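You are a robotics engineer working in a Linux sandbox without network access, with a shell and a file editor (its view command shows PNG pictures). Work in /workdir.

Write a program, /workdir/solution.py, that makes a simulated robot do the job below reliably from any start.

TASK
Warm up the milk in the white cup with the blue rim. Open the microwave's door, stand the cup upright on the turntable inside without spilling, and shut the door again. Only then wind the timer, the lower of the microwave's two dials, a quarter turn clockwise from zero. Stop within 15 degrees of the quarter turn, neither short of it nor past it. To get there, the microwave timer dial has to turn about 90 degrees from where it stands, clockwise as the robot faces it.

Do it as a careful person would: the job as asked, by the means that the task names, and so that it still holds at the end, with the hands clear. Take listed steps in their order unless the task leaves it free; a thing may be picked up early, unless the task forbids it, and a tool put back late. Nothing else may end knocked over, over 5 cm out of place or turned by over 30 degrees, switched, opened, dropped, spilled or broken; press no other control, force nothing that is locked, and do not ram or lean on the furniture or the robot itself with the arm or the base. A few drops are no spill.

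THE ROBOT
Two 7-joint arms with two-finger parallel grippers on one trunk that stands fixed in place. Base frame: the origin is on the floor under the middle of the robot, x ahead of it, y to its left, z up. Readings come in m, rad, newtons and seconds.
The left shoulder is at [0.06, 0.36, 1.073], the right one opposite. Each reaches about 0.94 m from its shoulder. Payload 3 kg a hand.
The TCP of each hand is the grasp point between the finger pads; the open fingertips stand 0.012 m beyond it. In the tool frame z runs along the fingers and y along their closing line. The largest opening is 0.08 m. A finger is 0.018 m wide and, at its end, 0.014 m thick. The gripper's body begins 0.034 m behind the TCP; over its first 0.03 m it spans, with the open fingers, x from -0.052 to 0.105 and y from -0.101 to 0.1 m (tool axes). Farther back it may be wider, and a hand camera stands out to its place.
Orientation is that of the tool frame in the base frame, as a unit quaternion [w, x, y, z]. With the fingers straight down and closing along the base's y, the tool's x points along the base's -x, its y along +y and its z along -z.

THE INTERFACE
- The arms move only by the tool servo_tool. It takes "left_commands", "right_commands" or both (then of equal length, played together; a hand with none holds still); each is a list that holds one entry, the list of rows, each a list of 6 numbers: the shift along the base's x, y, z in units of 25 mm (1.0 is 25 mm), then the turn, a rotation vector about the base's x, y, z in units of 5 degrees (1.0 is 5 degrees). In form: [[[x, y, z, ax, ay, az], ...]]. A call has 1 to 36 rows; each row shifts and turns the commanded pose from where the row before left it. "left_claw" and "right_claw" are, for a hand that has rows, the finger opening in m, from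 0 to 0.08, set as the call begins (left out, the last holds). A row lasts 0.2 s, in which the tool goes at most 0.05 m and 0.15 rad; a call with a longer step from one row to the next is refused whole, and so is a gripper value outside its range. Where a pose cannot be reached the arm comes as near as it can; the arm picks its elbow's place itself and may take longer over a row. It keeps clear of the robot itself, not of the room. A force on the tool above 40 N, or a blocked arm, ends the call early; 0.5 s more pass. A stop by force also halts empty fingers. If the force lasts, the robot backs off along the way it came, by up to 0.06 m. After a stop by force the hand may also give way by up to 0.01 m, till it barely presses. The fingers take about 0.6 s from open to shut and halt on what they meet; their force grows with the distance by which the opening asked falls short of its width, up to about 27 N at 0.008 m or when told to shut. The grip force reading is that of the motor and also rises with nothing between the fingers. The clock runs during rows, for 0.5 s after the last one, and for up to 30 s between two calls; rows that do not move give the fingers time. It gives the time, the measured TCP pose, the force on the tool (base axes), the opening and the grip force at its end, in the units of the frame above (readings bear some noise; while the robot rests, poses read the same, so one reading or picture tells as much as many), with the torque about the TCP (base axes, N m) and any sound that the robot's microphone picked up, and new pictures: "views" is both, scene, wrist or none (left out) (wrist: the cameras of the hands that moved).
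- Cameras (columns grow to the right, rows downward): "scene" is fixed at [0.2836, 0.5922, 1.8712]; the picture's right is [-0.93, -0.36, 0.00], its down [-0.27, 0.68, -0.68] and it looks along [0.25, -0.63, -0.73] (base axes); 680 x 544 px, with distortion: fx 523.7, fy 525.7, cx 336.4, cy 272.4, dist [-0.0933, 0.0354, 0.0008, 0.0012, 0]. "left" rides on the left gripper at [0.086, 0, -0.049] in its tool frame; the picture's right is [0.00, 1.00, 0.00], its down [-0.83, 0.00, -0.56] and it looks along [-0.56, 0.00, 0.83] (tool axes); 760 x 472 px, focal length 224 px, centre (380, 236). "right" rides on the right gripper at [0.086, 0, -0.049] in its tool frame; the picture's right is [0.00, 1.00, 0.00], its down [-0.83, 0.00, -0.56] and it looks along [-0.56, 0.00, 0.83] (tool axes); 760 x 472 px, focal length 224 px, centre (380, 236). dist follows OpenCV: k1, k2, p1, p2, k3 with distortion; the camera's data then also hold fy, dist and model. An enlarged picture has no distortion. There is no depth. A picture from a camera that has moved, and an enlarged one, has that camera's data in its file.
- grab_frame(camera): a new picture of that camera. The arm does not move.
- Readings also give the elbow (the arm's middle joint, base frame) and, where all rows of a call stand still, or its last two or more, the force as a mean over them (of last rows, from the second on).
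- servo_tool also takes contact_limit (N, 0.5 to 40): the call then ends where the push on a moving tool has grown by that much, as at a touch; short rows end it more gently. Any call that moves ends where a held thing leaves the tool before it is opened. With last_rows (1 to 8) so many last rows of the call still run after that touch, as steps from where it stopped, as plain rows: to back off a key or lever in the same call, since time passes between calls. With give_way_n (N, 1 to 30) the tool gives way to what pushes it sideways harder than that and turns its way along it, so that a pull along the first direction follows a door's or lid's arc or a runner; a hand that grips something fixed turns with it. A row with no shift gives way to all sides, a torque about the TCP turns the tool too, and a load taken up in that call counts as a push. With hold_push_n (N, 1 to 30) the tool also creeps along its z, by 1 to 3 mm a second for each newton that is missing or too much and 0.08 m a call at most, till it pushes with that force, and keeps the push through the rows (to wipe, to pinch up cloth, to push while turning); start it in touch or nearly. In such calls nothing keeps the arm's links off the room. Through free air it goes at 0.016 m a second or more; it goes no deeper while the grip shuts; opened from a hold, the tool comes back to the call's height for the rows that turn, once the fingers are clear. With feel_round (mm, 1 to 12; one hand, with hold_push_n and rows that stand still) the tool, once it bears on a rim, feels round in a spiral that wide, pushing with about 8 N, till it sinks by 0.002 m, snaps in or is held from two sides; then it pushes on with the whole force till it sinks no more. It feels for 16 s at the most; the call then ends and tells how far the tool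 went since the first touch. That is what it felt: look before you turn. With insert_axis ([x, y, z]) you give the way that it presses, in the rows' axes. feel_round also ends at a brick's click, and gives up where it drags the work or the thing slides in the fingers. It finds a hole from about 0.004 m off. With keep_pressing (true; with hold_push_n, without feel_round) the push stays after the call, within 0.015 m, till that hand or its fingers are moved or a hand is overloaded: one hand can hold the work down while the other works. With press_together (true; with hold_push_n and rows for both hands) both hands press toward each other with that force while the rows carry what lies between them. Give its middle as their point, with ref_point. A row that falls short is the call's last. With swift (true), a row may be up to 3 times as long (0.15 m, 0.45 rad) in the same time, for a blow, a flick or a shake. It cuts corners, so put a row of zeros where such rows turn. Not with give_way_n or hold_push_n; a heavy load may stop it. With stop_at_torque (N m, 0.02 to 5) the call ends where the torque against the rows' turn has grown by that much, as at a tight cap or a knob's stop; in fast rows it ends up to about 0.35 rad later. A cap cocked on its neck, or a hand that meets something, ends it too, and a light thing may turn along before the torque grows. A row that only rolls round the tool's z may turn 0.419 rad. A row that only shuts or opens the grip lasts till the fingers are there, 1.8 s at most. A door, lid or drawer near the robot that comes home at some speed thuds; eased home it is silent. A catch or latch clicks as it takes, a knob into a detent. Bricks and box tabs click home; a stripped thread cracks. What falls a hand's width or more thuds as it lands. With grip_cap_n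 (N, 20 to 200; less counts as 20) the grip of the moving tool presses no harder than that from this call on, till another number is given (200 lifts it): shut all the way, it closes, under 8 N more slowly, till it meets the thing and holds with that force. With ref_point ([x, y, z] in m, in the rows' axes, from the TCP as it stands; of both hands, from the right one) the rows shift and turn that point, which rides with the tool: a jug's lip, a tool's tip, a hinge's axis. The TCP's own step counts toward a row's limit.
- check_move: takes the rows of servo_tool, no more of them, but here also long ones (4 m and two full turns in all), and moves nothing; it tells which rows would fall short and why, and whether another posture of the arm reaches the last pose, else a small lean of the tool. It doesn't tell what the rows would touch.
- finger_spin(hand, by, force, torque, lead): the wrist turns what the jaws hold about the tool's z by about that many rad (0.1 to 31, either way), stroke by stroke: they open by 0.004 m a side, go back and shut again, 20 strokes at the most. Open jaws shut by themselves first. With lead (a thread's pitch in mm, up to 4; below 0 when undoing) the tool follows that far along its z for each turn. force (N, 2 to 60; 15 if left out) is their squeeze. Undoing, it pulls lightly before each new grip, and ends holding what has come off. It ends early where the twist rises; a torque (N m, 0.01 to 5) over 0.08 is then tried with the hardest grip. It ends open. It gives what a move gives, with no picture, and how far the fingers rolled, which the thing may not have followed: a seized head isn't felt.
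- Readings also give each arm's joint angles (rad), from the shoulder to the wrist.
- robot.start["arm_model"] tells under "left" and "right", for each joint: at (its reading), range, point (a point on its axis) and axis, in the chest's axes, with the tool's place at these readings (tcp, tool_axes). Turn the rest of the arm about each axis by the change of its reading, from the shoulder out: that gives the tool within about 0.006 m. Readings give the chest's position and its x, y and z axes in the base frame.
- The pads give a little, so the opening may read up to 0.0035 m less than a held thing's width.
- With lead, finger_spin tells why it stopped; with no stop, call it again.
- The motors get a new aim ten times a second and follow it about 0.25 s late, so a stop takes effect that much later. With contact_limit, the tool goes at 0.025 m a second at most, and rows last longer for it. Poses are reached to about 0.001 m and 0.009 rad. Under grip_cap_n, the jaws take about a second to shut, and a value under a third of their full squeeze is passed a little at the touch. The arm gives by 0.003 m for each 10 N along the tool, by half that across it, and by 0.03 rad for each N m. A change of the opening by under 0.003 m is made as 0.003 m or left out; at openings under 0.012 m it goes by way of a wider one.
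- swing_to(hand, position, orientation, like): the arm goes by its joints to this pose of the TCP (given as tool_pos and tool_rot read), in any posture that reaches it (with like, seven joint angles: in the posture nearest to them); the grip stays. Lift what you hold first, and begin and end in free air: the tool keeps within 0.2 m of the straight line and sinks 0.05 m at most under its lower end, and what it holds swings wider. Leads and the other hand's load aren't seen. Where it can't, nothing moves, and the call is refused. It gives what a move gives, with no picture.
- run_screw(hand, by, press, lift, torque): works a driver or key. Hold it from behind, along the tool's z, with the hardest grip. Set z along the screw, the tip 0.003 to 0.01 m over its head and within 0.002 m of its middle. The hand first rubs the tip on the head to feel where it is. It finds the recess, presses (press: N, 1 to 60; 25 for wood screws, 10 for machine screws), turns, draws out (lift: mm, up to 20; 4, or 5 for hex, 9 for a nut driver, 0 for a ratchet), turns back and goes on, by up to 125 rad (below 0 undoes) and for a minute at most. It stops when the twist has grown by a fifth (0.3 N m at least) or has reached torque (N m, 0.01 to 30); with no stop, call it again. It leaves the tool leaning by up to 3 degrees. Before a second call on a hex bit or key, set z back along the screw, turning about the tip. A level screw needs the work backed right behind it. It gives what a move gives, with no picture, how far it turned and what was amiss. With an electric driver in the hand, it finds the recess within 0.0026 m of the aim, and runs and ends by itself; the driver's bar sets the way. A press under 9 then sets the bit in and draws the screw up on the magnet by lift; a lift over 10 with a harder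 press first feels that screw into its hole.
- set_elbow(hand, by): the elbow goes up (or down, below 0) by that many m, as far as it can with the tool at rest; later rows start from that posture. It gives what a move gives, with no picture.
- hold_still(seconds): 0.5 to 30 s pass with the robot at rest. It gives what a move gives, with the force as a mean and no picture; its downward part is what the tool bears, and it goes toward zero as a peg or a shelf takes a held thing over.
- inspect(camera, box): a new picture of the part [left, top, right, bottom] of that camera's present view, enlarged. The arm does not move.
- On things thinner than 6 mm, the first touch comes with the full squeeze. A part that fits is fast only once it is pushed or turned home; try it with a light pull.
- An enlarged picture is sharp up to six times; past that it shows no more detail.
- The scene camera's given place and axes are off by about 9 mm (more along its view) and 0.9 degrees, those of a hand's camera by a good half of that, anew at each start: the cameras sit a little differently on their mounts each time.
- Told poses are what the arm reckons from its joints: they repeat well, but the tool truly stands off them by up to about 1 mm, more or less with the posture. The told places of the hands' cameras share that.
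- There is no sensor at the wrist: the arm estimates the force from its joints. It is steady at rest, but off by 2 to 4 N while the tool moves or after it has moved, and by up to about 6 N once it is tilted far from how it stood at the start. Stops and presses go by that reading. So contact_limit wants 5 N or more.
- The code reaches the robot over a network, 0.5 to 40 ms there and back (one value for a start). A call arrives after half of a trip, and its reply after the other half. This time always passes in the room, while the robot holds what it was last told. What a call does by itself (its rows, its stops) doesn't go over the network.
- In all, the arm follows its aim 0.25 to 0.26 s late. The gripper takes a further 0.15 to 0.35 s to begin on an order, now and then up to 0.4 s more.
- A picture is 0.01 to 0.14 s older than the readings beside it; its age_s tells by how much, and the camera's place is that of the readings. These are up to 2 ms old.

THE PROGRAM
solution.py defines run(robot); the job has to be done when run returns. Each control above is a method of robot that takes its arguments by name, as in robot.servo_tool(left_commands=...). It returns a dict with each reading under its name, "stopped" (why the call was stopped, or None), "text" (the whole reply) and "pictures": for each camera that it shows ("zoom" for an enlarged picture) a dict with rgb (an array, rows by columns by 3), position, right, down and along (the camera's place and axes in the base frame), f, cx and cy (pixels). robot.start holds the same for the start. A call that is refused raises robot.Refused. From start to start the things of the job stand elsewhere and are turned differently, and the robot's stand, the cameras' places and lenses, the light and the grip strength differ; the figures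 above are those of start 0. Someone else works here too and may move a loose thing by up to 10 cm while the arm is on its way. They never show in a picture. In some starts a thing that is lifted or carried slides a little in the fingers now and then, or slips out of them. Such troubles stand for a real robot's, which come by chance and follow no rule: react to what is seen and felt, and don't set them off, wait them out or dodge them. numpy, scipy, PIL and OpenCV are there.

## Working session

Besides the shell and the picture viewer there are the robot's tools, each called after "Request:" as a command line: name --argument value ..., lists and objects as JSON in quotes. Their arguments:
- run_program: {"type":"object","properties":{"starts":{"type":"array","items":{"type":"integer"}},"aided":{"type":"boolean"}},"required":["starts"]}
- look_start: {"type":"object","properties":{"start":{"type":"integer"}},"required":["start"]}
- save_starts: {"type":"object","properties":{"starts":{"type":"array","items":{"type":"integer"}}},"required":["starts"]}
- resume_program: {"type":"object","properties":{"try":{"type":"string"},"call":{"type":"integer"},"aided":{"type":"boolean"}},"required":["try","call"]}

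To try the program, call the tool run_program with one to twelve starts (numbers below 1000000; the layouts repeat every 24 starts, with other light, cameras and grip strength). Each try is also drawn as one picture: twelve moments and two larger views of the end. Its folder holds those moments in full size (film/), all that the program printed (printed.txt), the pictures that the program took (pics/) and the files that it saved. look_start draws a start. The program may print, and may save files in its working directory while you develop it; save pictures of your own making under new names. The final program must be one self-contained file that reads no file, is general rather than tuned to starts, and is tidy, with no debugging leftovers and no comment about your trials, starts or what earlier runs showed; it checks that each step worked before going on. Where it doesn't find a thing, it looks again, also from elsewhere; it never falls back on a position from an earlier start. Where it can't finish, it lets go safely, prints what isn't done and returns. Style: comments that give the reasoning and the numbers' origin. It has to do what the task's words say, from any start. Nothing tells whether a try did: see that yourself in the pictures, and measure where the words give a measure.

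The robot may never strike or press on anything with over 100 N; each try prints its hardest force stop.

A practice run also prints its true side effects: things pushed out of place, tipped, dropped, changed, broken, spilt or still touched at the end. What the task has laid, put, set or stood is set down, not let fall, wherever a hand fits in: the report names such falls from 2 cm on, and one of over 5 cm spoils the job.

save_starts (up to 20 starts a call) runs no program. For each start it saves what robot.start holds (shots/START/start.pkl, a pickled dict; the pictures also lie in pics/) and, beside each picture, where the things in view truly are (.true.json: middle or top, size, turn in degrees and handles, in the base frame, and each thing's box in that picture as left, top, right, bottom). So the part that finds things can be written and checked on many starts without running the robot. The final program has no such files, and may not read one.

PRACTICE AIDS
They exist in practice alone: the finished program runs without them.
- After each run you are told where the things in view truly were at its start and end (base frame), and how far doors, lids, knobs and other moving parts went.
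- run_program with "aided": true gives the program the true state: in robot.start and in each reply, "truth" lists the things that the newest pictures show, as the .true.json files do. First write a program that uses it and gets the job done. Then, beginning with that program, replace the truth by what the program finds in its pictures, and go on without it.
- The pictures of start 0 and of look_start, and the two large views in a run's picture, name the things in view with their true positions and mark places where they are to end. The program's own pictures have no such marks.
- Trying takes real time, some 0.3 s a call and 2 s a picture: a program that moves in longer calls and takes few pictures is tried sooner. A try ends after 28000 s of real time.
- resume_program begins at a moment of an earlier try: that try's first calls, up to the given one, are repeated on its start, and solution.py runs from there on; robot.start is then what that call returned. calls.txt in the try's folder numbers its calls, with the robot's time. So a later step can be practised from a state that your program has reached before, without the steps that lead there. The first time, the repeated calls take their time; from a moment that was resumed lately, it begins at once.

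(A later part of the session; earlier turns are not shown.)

```bash
cd /workdir; cat src/50_moves.py; cat dev/aid_job.py
```

```text
# ---------------------------------------------------------------------------------------------
# Moving.
# ---------------------------------------------------------------------------------------------
ROW_TIME, MOST_ROWS = 0.2, 36
BRISK, CALM, CREEP = 0.16, 0.09, 0.02   # top speeds in m/s: empty, with milk, into contact


class Body:
    """The robot's controls, in terms of postures and of poses in the oven frame."""

    def __init__(self, robot, planner):
        self.robot, self.planner, self.now = robot, planner, robot.start
        # Rows count from the commanded pose, which under load is not the measured one.
        self.aims = {arm: self.measured(arm) for arm in planner.arms}

    def read(self, arm, name):
        return np.array(self.now[f"{arm.side}_{name}"])

    def joints(self, arm):
        return self.read(arm, "joint angles")

    def measured(self, arm):
        """The tool's pose in the base frame."""
        return self.read(arm, "tool_pos"), Rotation.from_quat(np.roll(self.read(arm, "tool_rot"), -1)).as_matrix()

    def pose(self, arm):
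        """The commanded pose in the oven frame."""
        p, r = self.aims[arm]
        return self.planner.oven.to_oven(p), self.planner.oven.axes.T @ r

    def play(self, arm, rows, claw=None, **options):
        if claw is not None:
            options[f"{arm.side}_claw"] = float(claw)
        self.now = self.robot.servo_tool(**{f"{arm.side}_commands": [np.asarray(rows).tolist()]}, **options)
        return self.now["stopped"]

    def trace(self, arm, curve, speed, **options):
        """Lead the tool along curve(t), t from 0 to 1, easing in and out so that the milk stays
        calm. Tells whether it got to the end."""
        def steps(t):
            p, r = self.planner.oven.pose(*curve(t))
            p, r = np.concatenate([[self.aims[arm][0]], p]), np.concatenate([[self.aims[arm][1]], r])
            return p[1:], r[1:], np.diff(p, axis=0), rotvec(r[1:] @ inverse(r[:-1]))

        *_, shifts, turns = steps(np.linspace(0, 1, 12))
        length = np.maximum(np.linalg.norm(shifts, axis=1), 0.3 * np.linalg.norm(turns, axis=1)).sum()
        n = int(1.5 * length / (speed * ROW_TIME)) + 2   # the eased top speed is 1.5 times the mean
        t = np.arange(1, n + 1) / n
        p, r, shifts, turns = steps(t * t * (3 - 2 * t))
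        rows = np.c_[shifts / 0.025, deg(turns) / 5]     # servo_tool's units
        for part in np.array_split(np.arange(n), -(-n // MOST_ROWS)):
            stopped = self.play(arm, rows[part], **options)
            self.aims[arm] = p[part[-1]], r[part[-1]]
            if stopped or np.linalg.norm(self.measured(arm)[0] - p[part[-1]]) > 0.012:
                self.aims[arm] = self.measured(arm)
                return False
        return True

    def move(self, arm, pose, speed=BRISK, **options):
        p, r = self.pose(arm)
        spin = rotvec(pose[1] @ r.T)
        return self.trace(arm, lambda t: (p + t[:, None] * (pose[0] - p), matrix(t[:, None] * spin) @ r),
                          speed, **options)

    def grip(self, arm, opening):
        """Set the fingers, give them their 1.4 s at the worst, and tell the opening."""
        self.play(arm, np.zeros((6, 6)), claw=opening)
        return float(self.read(arm, "finger_gap"))

    def astray(self, arm, q):
        """How far (m) any part of the arm stands from where posture q would have it."""
        return np.linalg.norm(arm.cover(q)[0] - arm.cover(self.joints(arm))[0], axis=1).max()

    def hop(self, arm, q, within):
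        """One short swing. The robot lets its elbow settle a little off the posture that it is
        given, always to the same side, so further tries lean the other way."""
        p, r = arm.tool(q)
        like = q
        for _ in range(4):
            try:
                self.now = self.robot.swing_to(hand=arm.side, position=p.tolist(), like=like.tolist(),
                                               orientation=np.roll(Rotation.from_matrix(r).as_quat(), 1).tolist())
            except self.robot.Refused:
                return False
            self.aims[arm] = self.measured(arm) if self.now["stopped"] else (p, r)
            if self.now["stopped"] or not within < self.astray(arm, q) < 0.08:
                break
            like = np.clip(like + 1.2 * (q - self.joints(arm)), arm.low, arm.high)
        return not self.now["stopped"] and self.astray(arm, q) < 0.04

    def reach(self, arm, end):
        """Go to a posture through free air, by another route if the robot turns one down. The
        hops are so short that swing_to has no other way to take than the straight one."""
        for _ in range(4):
            route = self.planner.route(arm, self.joints(arm), end, self.joints(self.planner.other(arm)))
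            legs = zip([self.joints(arm)] + route, route)
            hops = [q for a, b in legs for q in np.linspace(a, b, int(np.ceil(np.abs(b - a).max() / 0.7)) + 1)[1:]]
            if route and all(self.hop(arm, q, 0.008 if q is hops[-1] else 0.02) for q in hops):
                return True
        return False

    def park(self, arm):
        goal = self.planner.parked(arm)
        return self.astray(arm, goal) < 0.04 or self.reach(arm, goal)

    def travel(self, plan):
        """Park the other arm and go to where the plan begins."""
        return (self.park(self.planner.other(plan.arm)) and self.reach(plan.arm, plan.q)
                and (plan.path is None or self.planner.holds(plan, self.joints(plan.arm))))

import pickle, time
np.set_printoptions(precision=4,suppress=True,linewidth=200)
_play=Body.play
def play(self,arm,rows,claw=None,**o):
    s=_play(self,arm,rows,claw,**o); l=self.now; h=arm.side
    print('   play',len(rows),'t',l['time_s'],h,l[h+'_tool_pos'],'F',l[h+'_ft_force'],'T',l[h+'_wrist_torque'],'gap',l[h+'_finger_gap'],l[h+'_grip_force'],'stop',s,[x for x in l['text'].split('\n') if 'sound' in x or 'hear' in x]); return s
Body.play=play
_hop=Body.hop
def hop(self,arm,end,w):
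    r=_hop(self,arm,end,w)
    if not r or self.astray(arm,end)>w: print('   HOP',self.astray(arm,end).round(3),arm.side,r,self.joints(arm),end,self.now['stopped'])
    return r
Body.hop=hop
_swing=Body.reach
def swing(self,arm,end):
    r=_swing(self,arm,end); print('   reach',arm.side,r,'t',self.now['time_s'],self.joints(arm),'err',np.abs(self.joints(arm)-end).max().round(3),self.now['stopped']); return r
Body.reach=swing
def project(pic,P):
    d=np.asarray(P,float)-pic['position']; z=d@pic['along']
    return np.stack([pic['cx']+pic['f']*(d@pic['right'])/z,pic['cy']+pic['f']*(d@pic['down'])/z],-1)
class Job:
    def __init__(s,robot):
        s.robot=robot; s.P=Planner(robot.start); s.B=Body(robot,s.P); s.n=0; s.T={}
        s.note(robot.start)
        T=s.T; t=T['microwave timer dial']; D=T['microwave door']
        s.P.oven=Oven(D['pivot'][0],D['pivot'][1],0,deg(np.arctan2(t['axis'][1],t['axis'][0])))
        s.P.oven.door=float(D['now'])
        pickle.dump(robot.start,open('start.pkl','wb'))
    def note(s,r):
        for t in r.get('truth') or []: s.T[t['name']]=t
    def cup(s):
        c=s.T['coffee cup']; a=rad(c['yaw']); ax=np.array(c['centre'])-.016*np.array([np.cos(a),np.sin(a),0]); ax[2]=c['foot_top_z'][0]
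        return s.P.oven.to_oven(ax),wrap(c['yaw']-s.P.oven.yaw)
    def shot(s,arm,name,pts=None):
        if pts is None:
            r=s.robot.grab_frame(camera=arm.side); pic=r['pictures'][arm.side]
        else:
            p,R=s.B.measured(arm); al=R@CAMERA_LOOKS; ri=R[:,1]
            uv=project(dict(position=p+R@CAMERA_AT,along=al,right=ri,down=np.cross(al,ri),f=223.6,cx=380,cy=236),s.P.oven.to_base(pts))
            lo=np.clip(uv.min(0)-12,0,(740,452)); hi=np.clip(uv.max(0)+12,20,(760,472))
            half=((hi-lo)/(760,472)).max()*np.array([380,236]); mid=np.clip((lo+hi)/2,half,(760,472)-half); lo,hi=mid-half,mid+half
            r=s.robot.inspect(camera=arm.side,box=[int(x) for x in (*lo,*hi)]); pic=r['pictures']['zoom']
        s.note(r); s.n+=1
        pickle.dump(dict(pic=pic,side=arm.side,truth=dict(s.T),now={k:v for k,v in s.B.now.items() if k not in('pictures','truth')}),open(f'{s.n:02d}_{name}.pkl','wb'))
    def cup_pts(s): return s.cup()[0]+grid((-.06,.06),(-.06,.06),(0,.06))
    def survey(s):
        P,B=s.P,s.B; front=grid((0,.1),(-.46,0),(.87,1.13)); P.cup=s.cup()[0]
        for arm in P.arms: s.shot(arm,'oven',front)
        for arm in P.arms:
            B.park(P.other(arm))
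            g=grid((.3,.38,.46),np.arange(-45,46,15),(30,40),(0,)); v=np.c_[g,g[:,0]+.002*np.abs(g[:,1])]
            p=P.look(arm,B.joints(arm),np.array([.03,-.22,1.07]),v); print('look',p.view); assert B.travel(p)
            s.shot(arm,'oven',front); s.shot(arm,'wide'); y0=p.view[1]
            g=grid((.3,.38,.46),np.arange(-50,51,10),(15,25),(-60,0,60)); v=np.c_[g,g[:,0]-.01*np.minimum(np.abs(g[:,1]-y0),45)]
            p=P.look(arm,B.joints(arm),np.array([.0,-.22,1.0]),v); print('look',p.view); assert B.travel(p)
            s.shot(arm,'oven',front)
    def door(s,begin,end):
        P,B=s.P,s.B
        for k in range(3):
            p=P.door(begin,end); arm=p.arm; print('door',arm.side,p.room,p.hold,p.shut,p.wide)
            if B.travel(p): break
            print('TRAVEL FAILED')
        else: assert 0
        def at(a): return bar_pose(a,p.shut+(p.wide-p.shut)*a/WIDE_OPEN,p.hold)
        s.shot(arm,'bar')
        B.grip(arm,BAR_GAP)
        B.move(arm,at(np.float64(begin)),CALM); print('gap',B.grip(arm,0))
        if end>begin: print(B.trace(arm,lambda t:at(begin+t*(end-begin)),.12))
        else:
            print(B.trace(arm,lambda t:at(begin+t*(4-begin)),.12))
            print(B.trace(arm,lambda t:at(4-4.2*t),CREEP))
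        B.grip(arm,BAR_GAP); B.move(arm,backed(B.pose(arm),.08)); s.shot(arm,'bar'); P.oven.door=float(end); B.grip(arm,FULL_OPEN)
        print('door now',s.T['microwave door']['now'])
    def put(s):
        P,B=s.P,s.B
        for k in range(9):
            foot,hd=s.cup(); P.cup=foot
            g=grid((.2,.26,.32),np.arange(-60,61,15),(30,38,46),(0,)); v=np.c_[g,g[:,0]+.001*np.abs(g[:,1])-.004*g[:,2]]
            p=best(P.look(a,B.joints(a),foot+.04*UP,v) for a in P.arms); print('look',p.arm.side,p.view)
            if B.travel(p): s.shot(p.arm,'cup',s.cup_pts())
            foot,hd=s.cup(); P.cup=foot; p=P.carry(foot,hd); final=p is not None and (p.room>.8 or k>0)
            if not final: p=P.stage(foot,hd)
            arm=p.arm; print('carry' if final else 'stage',arm.side,foot,hd,p.room,p.hold,p.yaw,p.spot,p.spot_yaw)
            if not B.travel(p): print('TRAVEL FAILED'); continue
            s.shot(arm,'pre')
            f2,h2=s.cup()
            if np.linalg.norm(f2-foot)>.005: print('MOVED',f2,h2); continue
            g=cup_pose(foot,p.yaw,p.hold)
            B.move(arm,before_cup(*g,p.yaw,p.hold,.048),CALM); s.shot(arm,'near')
            f2,h2=s.cup()
            if np.linalg.norm(f2-foot)>.005: print('MOVED',f2,h2); B.move(arm,before_cup(*g,p.yaw,p.hold)); continue
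            B.move(arm,g,CALM); s.shot(arm,'at'); print('gap',B.grip(arm,0)); s.shot(arm,'held')
            if final:
                inn=cavity_way(p.spot,p.spot_yaw,p.gate,p.gate_yaw); way=roof_way(foot,p.yaw,p.gate,p.gate_yaw)[1:]+inn[2::-1]
            else: way=stage_way(foot,p.yaw,p.spot,p.spot_yaw)[1:]
            for i,stop in enumerate(way):
                print(B.move(arm,cup_pose(*stop,p.hold),CALM))
                if i in (0,2,3,4,6): s.shot(arm,'carried'); print('   cup',i,s.cup(),s.T['coffee cup']['tilt'],'off',s.cup()[0]-stop[0])
            print('down',B.move(arm,cup_pose(p.spot-.003*UP,p.spot_yaw,p.hold),.006,contact_limit=5))
            B.grip(arm,FULL_OPEN)
            if final:
                for stop in inn[1:3]: B.move(arm,cup_pose(*stop,p.hold),CALM); s.shot(arm,'placed')
                print('   cup',s.cup(),s.T['coffee cup']['tilt']); P.cup=None
                B.move(arm,cup_pose(*inn[3],p.hold)); return
            B.move(arm,before_cup(*B.pose(arm),p.spot_yaw,p.hold),CALM); s.shot(arm,'pre')
    def dial(s):
        P,B=s.P,s.B; p=P.dial(45); arm=p.arm; print('dial',arm.side,p.room,p.pitch,p.begin)
        assert B.travel(p); B.grip(arm,DIAL_GAP); pts=TIMER+grid((-.034,0),(-.035,.035),(-.035,.035)); s.shot(arm,'dial',pts); s.shot(arm,'dialw')
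        for k in range(2):
            a=dial_pose(p.begin,p.pitch); B.move(arm,off_dial(a)); B.move(arm,a,CALM); print('gap',B.grip(arm,0))
            print(B.trace(arm,lambda t:dial_pose(p.begin+45*t,p.pitch),CALM)); B.grip(arm,DIAL_GAP)
            B.move(arm,off_dial(B.pose(arm)),CALM); s.shot(arm,'dial',pts); print('dial',s.T['microwave timer dial']['now'])
        B.move(arm,off_dial(a)); s.shot(arm,'dial',pts)
        B.park(arm); s.note(s.robot.grab_frame(camera='scene')); print('dial',s.T['microwave timer dial']['now'])
def run(robot):
    import io,contextlib,traceback
    with open('log.txt','w') as f, contextlib.redirect_stdout(f):
        try:
            j=Job(robot); j.survey(); j.door(0,WIDE_OPEN); j.put(); j.door(j.T['microwave door']['now'],0); j.dial(); e=''
        except Exception: e=traceback.format_exc(); print(e)
    print(e[-400:])
```

```bash
cd /workdir; cat src/60_sight.py src/62_cup.py
```

```text
# ---------------------------------------------------------------------------------------------
# Seeing the microwave. Its door's window is a dark rectangle in a white frame.
# ---------------------------------------------------------------------------------------------
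WINDOW_X, WINDOW_Y, WINDOW_Z = 0.0005, (-0.2884, -0.0429), (0.9222, 1.0854)
FRAME_SIZE, FOCAL = np.array([760, 472]), 223.6
MOUNT_SPREAD = np.array([0.0055, 0.0055, 0.0055, 0.003, 0.003, 0.006])   # rad and m
CAMERA_AXES = np.stack([(0, 1, 0), np.cross(CAMERA_LOOKS, (0, 1, 0)), CAMERA_LOOKS], 1)


class Shot:
    """A hand camera's picture. A mount is that camera's error: turn and shift in its own axes."""

    def __init__(self, picture, gap, mount):
        self.mount = mount
        self.rgb = picture["rgb"].astype(np.float32)
        self.grey = self.rgb.mean(2)
        self.eye = np.asarray(picture["position"], float)
        self.axes = Rotation.from_matrix(np.stack([picture[k] for k in ("right", "down", "along")], 1)).as_matrix()
        self.f, self.centre = picture["f"], np.array([picture["cx"], picture["cy"]])
        # The fingers hide part of the picture; they are drawn 4 mm fatter for the mount's error.
        self.open = np.ones(self.grey.shape, np.float32)
        for box in finger_boxes(gap).reshape(-1, 3, 2) + (-0.004, 0.004):
            corners = (grid(*box) - CAMERA_AT) @ CAMERA_AXES
            cv2.fillConvexPoly(self.open, cv2.convexHull(self.flatten(corners).astype(np.int32)), 0)

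    def flatten(self, local):
        return self.centre + self.f * local[..., :2] / np.maximum(local[..., 2:], 1e-3)

    def local(self, points, mount=None):
        mount = self.mount if mount is None else mount
        return ((points - self.eye) @ self.axes - mount[3:]) @ matrix(mount[:3])

    def project(self, points, mount=None):
        """Where points of the base frame show in the picture."""
        return self.flatten(self.local(points, mount))

    def place(self):
        return self.eye + self.axes @ self.mount[3:]

    def at(self, image, pixels):
        """An image's values between its pixels, whose middles lie at the halves; 0 outside."""
        flat = np.clip(pixels.reshape(-1, 1, 2) - 0.5, -9, 9999).astype(np.float32)
        values = [cv2.remap(image, part, None, cv2.INTER_LINEAR) for part in np.split(flat, range(30000, len(flat), 30000))]
        return np.concatenate(values).reshape(pixels.shape[:-1])

    def holds(self, pixels):
        return ((pixels > 1) & (pixels < FRAME_SIZE - 1)).all(-1)

    def sees(self, pixels):
        return self.at(self.open, pixels) > 0.999


def tame(errors, scale):
    """Errors for least squares, with those far beyond the scale counting little."""
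    return np.sign(errors) * scale * np.sqrt(np.log1p((errors / scale) ** 2))


def window_edges(each):
    """Points along the window's four edges, and the directions along them and out to the frame."""
    (y0, y1), (z0, z1) = WINDOW_Y, WINDOW_Z
    corners = np.array([(WINDOW_X, y0, z0), (WINDOW_X, y1, z0), (WINDOW_X, y1, z1), (WINDOW_X, y0, z1)])
    sides = np.roll(corners, -1, 0) - corners
    points = (corners[:, None] + np.linspace(0.08, 0.92, each)[:, None] * sides[:, None]).reshape(-1, 3)
    along = np.repeat(sides / np.linalg.norm(sides, axis=1, keepdims=True), each, 0)
    return points, along, np.cross(along, (1, 0, 0))


def window_score(shots, origins, axes):
    """How well doors with these origins (n, 3) and axes (n, 3, 3) fit the pictures: the frame is
    bright and colourless all round, and the glass a step inside it much darker."""
    edge, _, out = window_edges(5)
    pairs = origins[:, None, None] + np.stack([edge + 0.018 * out, edge - 0.025 * out]) @ inverse(axes)[:, None]
    score = np.zeros(len(origins))
    for shot in shots:
        pixels = shot.project(pairs)
        frame = shot.at(np.log(shot.rgb.min(2) + 20), pixels[:, 0])
        glass = shot.at(np.log(shot.grey + 20), pixels[:, 1])
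        facing = ((origins - shot.eye) * axes[..., 0]).sum(-1) > 0.03
        score += facing * (shot.sees(pixels).all(1) * (np.clip(frame - glass, 0, 0.6) / 0.6 - 0.4)).mean(1)
    return score


def guess_ovens(shots):
    """The likeliest places of the microwave, from a search of all that the arms could reach."""
    def scores(g):
        return np.concatenate([window_score(shots, np.c_[part[:, :2], 0 * part[:, 0]], turn("z", rad(part[:, 2])))
                               for part in np.array_split(g, len(g) // 20000 + 1)])

    g = grid(np.arange(0.3, 1.05, 0.015), np.arange(-0.6, 0.9, 0.02), np.arange(-70, 71, 5))
    score, guesses = scores(g), []
    for _ in range(3):
        top = g[score.argmax()]
        score[(np.abs(g - top) < (0.05, 0.06, 12)).all(1)] = -9
        near = top + grid(*[np.linspace(-1, 1, 9)] * 3) * (0.02, 0.025, 5)
        fine = scores(near)
        guesses.append(near[fine > fine.max() - 0.03].mean(0))
    return [Oven(x, y, 0.0, yaw) for x, y, yaw in guesses]


def find_edges(shot, oven, reach):
    """Look across the window's edges, reach (m) to either side, for the step from dark to bright.
    Gives the door's points that were found, their pixels and the edges' normals there."""
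    def pixels(points):
        return shot.project(oven.to_base(points @ door_axes(oven.door).T))

    points, along, out = window_edges(20)
    middle = pixels(points)
    tangent, outward = pixels(points + 1e-3 * along) - middle, pixels(points + 1e-3 * out) - middle
    tangent /= np.linalg.norm(tangent, axis=1, keepdims=True) + 1e-9
    normal = tangent[:, ::-1] * (1, -1)
    scale = (outward * normal).sum(1)                 # pixels for each millimetre
    normal *= np.sign(scale)[:, None]
    limit = np.clip(1000 * reach * np.abs(scale), 3, 40)
    offsets = np.arange(-42, 42.1, 0.5)
    lines = middle[:, None] + offsets[:, None] * normal[:, None]
    profile = sum(shot.at(shot.grey, lines + k * tangent[:, None]) for k in (-2, -1, 0, 1, 2)) / 5
    slope = cv2.GaussianBlur(np.gradient(profile, axis=1), (11, 1), 1.5)
    slope[(np.abs(offsets) > limit[:, None]) | ~shot.sees(lines + 2 * normal[:, None])
          | ~shot.sees(lines - 2 * normal[:, None])] = 0
    k, rows = slope.argmax(1).clip(6, len(offsets) - 7), np.arange(len(points))
    a, b, c = (slope[rows, k + j] for j in (-1, 0, 1))
    found = middle + (offsets[k] + 0.25 * (a - c) / np.minimum(a - 2 * b + c, -1e-6))[:, None] * normal
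    good = (np.minimum(a, c) > 0) & (profile[rows, k + 6] > 1.35 * profile[rows, k - 6] + 5)
    return points[good], found[good], normal[good]


def edge_errors(shot, oven, edges, mount=None):
    """How far the found edges lie from the model's, in pixels of an unenlarged picture."""
    points, found, normal = edges
    pixels = shot.project(oven.to_base(points @ door_axes(oven.door).T), mount)
    return ((pixels - found) * normal).sum(1) * FOCAL / shot.f


def fit_oven(shots, oven, mounts, reaches):
    """Fit the shut microwave's place and both cameras' mounts to all pictures together.
    Gives the fitted oven and, for each picture, the share of the window's edge that fits."""
    def errors(v):
        seen = np.concatenate([edge_errors(shot, Oven(*v[:4]), e, v[4:10] if shot.mount is mounts[0] else v[10:])
                               for shot, e in zip(shots, edges)])
        # Edges count as good to 0.6 px. The robot's description gives the spread of the mounts.
        return np.r_[tame(seen, 200 * reach) / 0.6, v[2] / 0.0005, v[4:] / np.tile(MOUNT_SPREAD, 2)]

    for reach in reaches:
        edges = [find_edges(shot, oven, reach) for shot in shots]
        v = least_squares(errors, np.r_[oven.origin, oven.yaw, mounts[0], mounts[1]],
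                          x_scale=np.r_[[1.0] * 3, 100, [1.0] * 12], max_nfev=15).x
        oven, mounts[0][:], mounts[1][:] = Oven(*v[:4]), v[4:10], v[10:]
    return oven, np.array([(np.abs(edge_errors(shot, oven, e)) < 1.5).sum() / 80 for shot, e in zip(shots, edges)])


def door_angle(shot, oven):
    """How far the door is open, in degrees, and the share of its window's edge that fits."""
    def errors(v):
        trial.door = v[0]
        return edge_errors(shot, trial, edges)

    angles = np.arange(-2, 102.1, 0.5)
    score = window_score([shot], np.tile(oven.origin, (len(angles), 1)), oven.axes @ door_axes(angles))
    trial = Oven(*oven.origin, oven.yaw)
    trial.door = begin = np.median(angles[score > score.max() - 0.03])
    for reach in (0.02, 0.008, 0.003):
        edges = find_edges(shot, trial, reach)
        trial.door = least_squares(lambda v: np.r_[tame(errors(v), 200 * reach), 0.01 * (v - begin)], [trial.door]).x[0]
    return trial.door, (np.abs(errors([trial.door])) < 2).sum() / 80


def dial_angle(shot, oven):
    """The timer's turn from zero, in degrees, by the long edges of its ridge, which stands upright
    at zero; and how far these edges stand out from any other direction."""
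    angles = np.arange(-30.0, 150.0)
    flat = grid([-0.032], np.linspace(-0.011, 0.011, 111), np.linspace(-0.014, 0.014, 57))
    pixels = shot.project(oven.to_base(TIMER + flat @ inverse(turn("x", rad(angles)))))
    patch = shot.at(cv2.GaussianBlur(np.log(shot.grey + 10), (0, 0), 1.0), pixels).reshape(-1, 111, 57)
    # The edges are faint, 2 % of the brightness; the black figures round the dial must not outweigh them.
    score = (np.tanh(np.diff(patch, axis=1) / 0.01).mean(2) ** 2).mean(1)
    angle = angles[score.argmax()]
    return angle, score.max() / (score[np.abs(wrap(2 * (angles - angle))) > 40].max() + 1e-9)


# ---------------------------------------------------------------------------------------------
# Seeing the cup: its rim is a blue ring, 5 mm thick.
# ---------------------------------------------------------------------------------------------
RIM_RADIUS, RIM_Z = 0.0325, 0.0598   # the ring's middle line
RIM_BLUE = 0.12                      # a third of what the rim shows in daylight


def blue_lines(shot, near):
    """How much bluer each pixel is than its surroundings, for lines up to 8 mm wide at the
    distance of this point. Darkness counts a little too: the microwave's lamp is yellow."""
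    size = int(np.clip(0.004 * shot.f / max(shot.local(near)[2], 0.05), 2, 25))
    blue = cv2.GaussianBlur(np.log(shot.rgb[..., 2] + 10) - 1.2 * np.log(shot.rgb[..., 0] + 10), (0, 0), 0.7)
    return cv2.morphologyEx(blue, cv2.MORPH_TOPHAT, cv2.getStructuringElement(cv2.MORPH_ELLIPSE, (2 * size + 1,) * 2))


def rim_lines(shot, feet, axes, n):
    """Pixels (..., n, 2) along the rim of cups with these feet, and there the step in the
    picture that leads 1 m outward across it."""
    local = shot.local(feet[..., None, :] + ring(RIM_RADIUS, RIM_Z, n) @ inverse(axes))
    rays = local / np.linalg.norm(local, axis=-1, keepdims=True)
    across = np.cross(np.roll(local, -1, -2) - np.roll(local, 1, -2), rays)
    across /= np.linalg.norm(across, axis=-1, keepdims=True) + 1e-12
    pixels = shot.flatten(local)
    return pixels, (shot.flatten(local + 1e-3 * across) - pixels) * 1e3


def rim_score(shot, feet, axes):
    """The share of each cup's rim that is bluer than what lies to either side of it."""
    pixels, step = rim_lines(shot, feet, axes, 30)
    blur = np.clip(0.001 * np.median(np.linalg.norm(step, axis=-1)), 0.5, 4)
    blue = cv2.GaussianBlur(blue_lines(shot, feet.mean(0) + RIM_Z * UP), (0, 0), blur)
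    on, inner, outer = (shot.at(blue, pixels + k * step) for k in (0, -0.005, 0.005))
    return (shot.holds(pixels) * np.clip((on - np.maximum(inner, outer)) / RIM_BLUE, 0, 1)).mean(-1)


def find_rim(shot, blue, foot, axes, reach):
    """Look across the rim, reach (m) to either side, for the blue band. Gives its pixels, the
    steps across it, and where it was found, in 40 stretches that each span its paint's pattern."""
    pixels, step = rim_lines(shot, foot, axes, 160)
    offsets = np.arange(-reach - 0.006, reach + 0.0061, 0.00025)
    lines = pixels[:, None] + offsets[:, None] * step[:, None]
    profile, seen = (uniform_filter1d(a, 9, axis=0, mode="wrap")[::4] for a in (
        shot.at(blue, lines), shot.holds(lines).astype(float)))
    band, side = uniform_filter1d(profile, 19, axis=1), uniform_filter1d(profile, 7, axis=1)
    ridge = (band - np.maximum(np.roll(side, 16, 1), np.roll(side, -16, 1)))[:, 24:-24]
    ridge = gaussian_filter1d(ridge, 1.5, axis=1, mode="nearest")
    k = ridge.argmax(1)
    good = (ridge.max(1) > 0.4 * RIM_BLUE) & (seen[np.arange(40), k + 24] > 0.99) & (k > 0) & (k < ridge.shape[1] - 1)
    return pixels[::4] + offsets[k + 24, None] * step[::4], step[::4], good


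def fit_rim(shot, place, spread, reaches):
    """Fit the figures v of place(v), which gives the cup's foot and axes; they are expected
    within their spread of zero. Gives v and the share of the rim that fits to a millimetre."""
    def errors(v):
        miss = rim_lines(shot, *place(v), 40)[0] - found
        return ((miss * step).sum(1) / (step * step).sum(1))[good]

    v = np.zeros(len(spread))
    blue = blue_lines(shot, place(v)[0] + RIM_Z * UP)
    for reach in reaches:
        found, step, good = find_rim(shot, blue, *place(v), reach)
        v = least_squares(lambda v: np.r_[tame(errors(v), 0.25 * reach) / 0.0005, v / spread], v,
                          x_scale=spread, max_nfev=12).x
    return v, (np.abs(errors(v)) < 0.001).sum() / 40


def standing_cup(shot, oven, feet):
    """The likeliest of these places (oven frame) for an upright cup, refined, and its share."""
    foot = feet[rim_score(shot, oven.to_base(feet), oven.axes).argmax()]
    v, share = fit_rim(shot, lambda v: (oven.to_base(foot + np.r_[v, 0]), oven.axes), np.full(2, 0.01), (0.005, 0.002))
    return foot + np.r_[v, 0], share


HEADINGS = np.arange(-180.0, 180.0, 2.0)


def handle_scores(shot, oven, foot):
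    """For each heading, the evidence for the handle's outline: edges that run along it count
    for it, and bare picture against it, by the length in view (m). What the cup hides is left out."""
    eye = oven.to_oven(shot.place()) - foot
    bends = handle_line(HEADINGS)
    t = np.linspace(0.25, 0.75, 2)[:, None, None, None]
    middle = np.concatenate(bends[:, :-1] + t * np.diff(bends, axis=1), 1)
    along = np.tile(np.diff(bends, axis=1), (1, 2, 1)) / 2
    rays = (eye - middle) / np.linalg.norm(eye - middle, axis=-1, keepdims=True)
    across = np.cross(along, rays)
    length = np.linalg.norm(across, axis=-1)
    across /= length[..., None] + 1e-12

    scale = shot.f / np.linalg.norm(eye)
    image = cv2.GaussianBlur(np.log(shot.rgb + 10), (0, 0), max(0.0004 * scale, 0.7))
    slopes = [np.gradient(image[..., c])[::-1] for c in (0, 2)]
    total = np.zeros(len(HEADINGS))
    for side in (-1, 1):
        edge = middle + side * HANDLE_RADIUS * across
        sight = edge[..., None, :] + np.linspace(0, 0.08, 17)[:, None] * rays[..., None, :]
        hidden = ((np.linalg.norm(sight[..., :2], axis=-1) < CUP_RADIUS + 0.001) & (sight[..., 2] < CUP_HEIGHT + 0.001)).any(-1)
        pixels, beside, ahead = (shot.project(oven.to_base(foot + p)) for p in (edge, edge + 0.001 * across, edge + along))
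        tangent = (ahead - pixels) / (np.linalg.norm(ahead - pixels, axis=-1, keepdims=True) + 1e-9)
        fit = 0
        for k in (-0.7, 0, 0.7):
            for gx, gy in slopes:
                gx, gy = (shot.at(g, pixels + k * (beside - pixels)) * 0.001 * scale for g in (gx, gy))
                cross, run = gx * tangent[..., 1] - gy * tangent[..., 0], gx * tangent[..., 0] + gy * tangent[..., 1]
                fit = np.maximum(fit, cross ** 2 / (cross ** 2 + 6 * run ** 2 + 0.03 ** 2))
        total += (length * ~hidden * shot.sees(pixels) * (fit - 0.55)).sum(1)
    return total


def held_cup(tool, hold):
    """The foot and axes of the cup that a tool at this pose has in that hold."""
    axes = tool[1] @ aim(0.0, hold[0], hold[1]).T
    return tool[0] + axes @ (hold[3], 0, -hold[2]), axes


def fit_hold(shot, tool, hold):
    """How the cup sits in the fingers: it can slide and swing between the pads. Gives the hold
    and the share of the rim that fits."""
    def place(v, begin):
        foot, axes = held_cup(tool, begin + (v[0], 0, v[1], v[2]))
        return foot + v[3] * axes[:, 1], axes

    near = hold + grid(np.arange(-24, 25, 6), [0], np.arange(-0.006, 0.019, 0.003), np.arange(-0.009, 0.017, 0.002))
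    feet, axes = (np.array(a) for a in zip(*(held_cup(tool, h) for h in near)))
    sides = np.array([-0.002, 0, 0.002])[:, None, None] * axes[..., 1]
    score = rim_score(shot, (feet + sides).reshape(-1, 3), np.tile(axes, (3, 1, 1))).reshape(3, -1).max(0)
    fits = [(begin, *fit_rim(shot, lambda v: place(v, begin), np.array([8, 0.006, 0.006, 0.003]), (0.004, 0.002, 0.002)))
            for begin in (hold, near[score.argmax()])]
    begin, v, share = fits[int(fits[1][2] > fits[0][2] + 0.1)]
    return begin + (v[0], 0, v[1], v[2]), share
```

```bash
cd /workdir; cat dev/data.py dev/v8.py dev/v5.py dev/t2.py dev/build_aid.sh dev/pk.py; ls runs; ls runs/010_* | head -80
```

```text
import sys,glob,pickle,os; sys.path.insert(0,'/workdir/dev')
from core import *
np.set_printoptions(precision=4,suppress=True,linewidth=200)
RUNS=sorted(glob.glob('/workdir/runs/009_*')+glob.glob('/workdir/runs/010_*'))
def load(run,pat='*'):
    out=[]
    for f in sorted(glob.glob(f'{run}/[0-9]*_{pat}.pkl')):
        d=pickle.load(open(f,'rb')); d['file']=f; out.append(d)
    return out
def true_oven(d):
    T=d['truth']; t=T['microwave timer dial']; D=T['microwave door']
    o=Oven(D['pivot'][0],D['pivot'][1],0,deg(np.arctan2(t['axis'][1],t['axis'][0]))); o.door=D['now']; return o
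def true_cup(d):
    c=d['truth']['coffee cup']; o=true_oven(d); a=rad(c['yaw']); ax=np.array(c['centre'])-.016*np.array([np.cos(a),np.sin(a),0]); ax[2]=c['foot_top_z'][0]
    return o.to_oven(ax),wrap(c['yaw']-o.yaw)
def shot_of(d,mounts):
    return Shot(d['pic'],d['now'][d['side']+'_finger_gap'],mounts[HANDS.index(d['side'])])
from data import *
import re,time
CAL=pickle.load(open('/workdir/dev/cal.pkl','rb'))
for r in RUNS:
    v,m=CAL[r]; o=Oven(*v)
    for d in load(r):
        kind=d['file'][:-4].split('_')[-1]
        if kind not in ('held','carried'): continue
        n=d['now']; h=d['side']; tool=np.array(n[h+'_tool_pos']),Rotation.from_quat(np.roll(n[h+'_tool_rot'],-1)).as_matrix()
        if tool[1][2,0]<0: continue
        s=shot_of(d,m); foot,hd=true_cup(d); fb=true_oven(d).to_base(foot); pitch=deg(np.arcsin(-tool[1][2,2])); fw=tool[1][:,2]*(1,1,0); fw/=np.linalg.norm(fw)
        th=np.array([pitch,0,tool[0][2]-fb[2],(fb-tool[0])@fw])
        if kind=='held': hold=th; ref=None; th0=th; print(r[-8:],th.round(4))
        t=time.time(); f,sh=fit_hold(s,tool,hold)
        if ref is None: ref=f
        K=[0,2,3]; U=np.array([1,1000,1000])
        print('   ',d['file'][-14:-4],'share %.2f'%sh,'abs',((f-hold)[K]*U).round(1),'rel',((f-ref)[K]*U).round(1),'true',((th-th0)[K]*U).round(1)[1:],'tilt',d['truth']['coffee cup']['tilt'],'t',n['time_s'],'%.1fs'%(time.time()-t))
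from data import *
import time
CAL=pickle.load(open('/workdir/dev/cal.pkl','rb'))
ROOF=np.c_[grid(np.arange(0,.34,.003),np.arange(-.47,.02,.003))]; ROOF=np.c_[ROOF,np.full(len(ROOF),ROOF_Z)]
for pat in sys.argv[1:]:
  print(pat)
  for r in RUNS:
    v,m=CAL[r]; o=Oven(*v)
    for d in load(r,pat):
        if 'coffee cup' not in d['truth']: continue
        s=shot_of(d,m); foot,hd=true_cup(d); t=time.time()
        f,share=standing_cup(s,o,ROOF); sc=handle_scores(s,o,f); h=HEADINGS[sc.argmax()]; far=np.abs(wrap(HEADINGS-h))>25
        e=o.to_oven(s.place())-foot-.06*UP
        print(d['file'][19:-4],'err',((f-foot)[:2]*1000).round(1),'share',share,'score %.2f'%rim_score(s,o.to_base(f)[None],o.axes)[0],'| head err %5.0f best %5.1f next %5.1f'%(wrap(h-hd),sc.max()*1000,sc[far].max()*1000),'rel %4.0f elev %3.0f dist %.2f'%(wrap(hd-deg(np.arctan2(-e[1],-e[0]))),deg(np.arcsin(e[2]/np.linalg.norm(e))),np.linalg.norm(e)),'%.1fs'%(time.time()-t))
import sys,time; sys.path.insert(0,'/workdir/dev')
import core as C
from core import *; from layouts import *
np.set_printoptions(precision=3,suppress=True,linewidth=200)
def S(p):
    if p is None: return 'NONE'
    return p.arm.side[0].upper()+' w%.2f r%.2f '%(p.worth,p.room)+' '.join('%s=%s'%(k,np.round(v,3)) for k,v in p.__dict__.items() if k in ('hold','slants','end','pitch','begin','yaw','gate_yaw'))+(' off %.3f'%np.linalg.norm(p.spot-PLATE) if getattr(p,'spot',None) is not None else '')
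def chain(P,foot,hd,out=print):
    for k in range(5):
        p=P.carry(foot,hd)
        if p is not None:
            out('  carry',S(p))
            if p.room>.8 or k>0: return k,p.room
        c=p; p=P.stage(foot,hd)
        if p is None: out('  NO STAGE'); return (k,c.room) if c else None
        hd=wrap(hd+p.gate_yaw-p.yaw); foot=np.array([STAGE_X,p.gate[1],ROOF_Z]); out('  stage',S(p),'->',round(hd))
if __name__=='__main__':
  seen=set()
  for s in map(int,sys.argv[1:]):
    o,cup,hd=layout(s); P=Planner(start(s)); P.oven=Oven(*o); t=time.time(); foot=P.oven.to_oven(cup)
    print('==',s,np.round(o,2),foot[:2],round(wrap(hd)))
    if o not in seen:
        for a,b in ((0,99),(99,0)):
            while a!=b:
                p=P.door(a,b); print('  door',a,S(p))
                if p is None: break
                a=p.end
        print('  dial',S(P.dial(52)),'%.1f'%(time.time()-t))
    seen.add(o); P.oven.door=99.
    chain(P,foot,hd); print('   %.1f s'%(time.time()-t))
cd /workdir; cat src/[0123456]*.py > dev/core.py; cat dev/core.py dev/aid_job.py > solution.py
import sys,glob,pickle,cv2,numpy as np
sys.path.insert(0,'/workdir/dev')
from mont import mont
def show(files,out,cols=3,W=500):
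    ims=[]
    for f in files:
        im=pickle.load(open(f,'rb'))['pic']['rgb'][:,:,::-1]; s=W/max(im.shape[1],im.shape[0]*1.3)
        ims.append(cv2.resize(im,None,fx=s,fy=s,interpolation=cv2.INTER_AREA))
    mont(ims,out,cols,1,[f.split('/')[-2][4:]+' '+f.split('/')[-1][:-4] for f in files])
if __name__=='__main__':
    show([f for a in sys.argv[3:] for f in sorted(glob.glob(a))],'dev/m1.png',int(sys.argv[1]),int(sys.argv[2]))
003_start0
004_start0
005_start0
006_start0
007_start0
008_start0
009_start1
009_start11
009_start16
009_start2
009_start3
009_start9
010_start28
010_start29
010_start30
010_start31
010_start33
010_start34
010_start39
010_start40
010_start41
010_start43
010_start44
010_start47
runs/010_start28:
01_oven.pkl
02_oven.pkl
03_oven.pkl
04_wide.pkl
05_oven.pkl
06_oven.pkl
07_wide.pkl
08_oven.pkl
09_bar.pkl
10_bar.pkl
11_cup.pkl
12_cup.pkl
13_pre.pkl
14_near.pkl
15_at.pkl
16_held.pkl
17_carried.pkl
18_carried.pkl
19_carried.pkl
20_carried.pkl
21_carried.pkl
22_placed.pkl
23_placed.pkl
24_bar.pkl
25_bar.pkl
26_dial.pkl
27_dialw.pkl
28_dial.pkl
29_dial.pkl
30_dial.pkl
calls.txt
film
film.png
log.txt
pics
printed.txt
solution.py
start.pkl

runs/010_start29:
01_oven.pkl
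02_oven.pkl
03_oven.pkl
04_wide.pkl
05_oven.pkl
06_oven.pkl
07_wide.pkl
08_oven.pkl
09_bar.pkl
10_bar.pkl
11_cup.pkl
12_pre.pkl
13_near.pkl
14_at.pkl
15_held.pkl
16_carried.pkl
17_carried.pkl
18_carried.pkl
19_carried.pkl
20_carried.pkl
21_placed.pkl
22_placed.pkl
23_bar.pkl
24_bar.pkl
25_dial.pkl
26_dialw.pkl
27_dial.pkl
28_dial.pkl
29_dial.pkl
calls.txt
film
film.png
log.txt
pics
printed.txt
solution.py
start.pkl

runs/010_start30:
```

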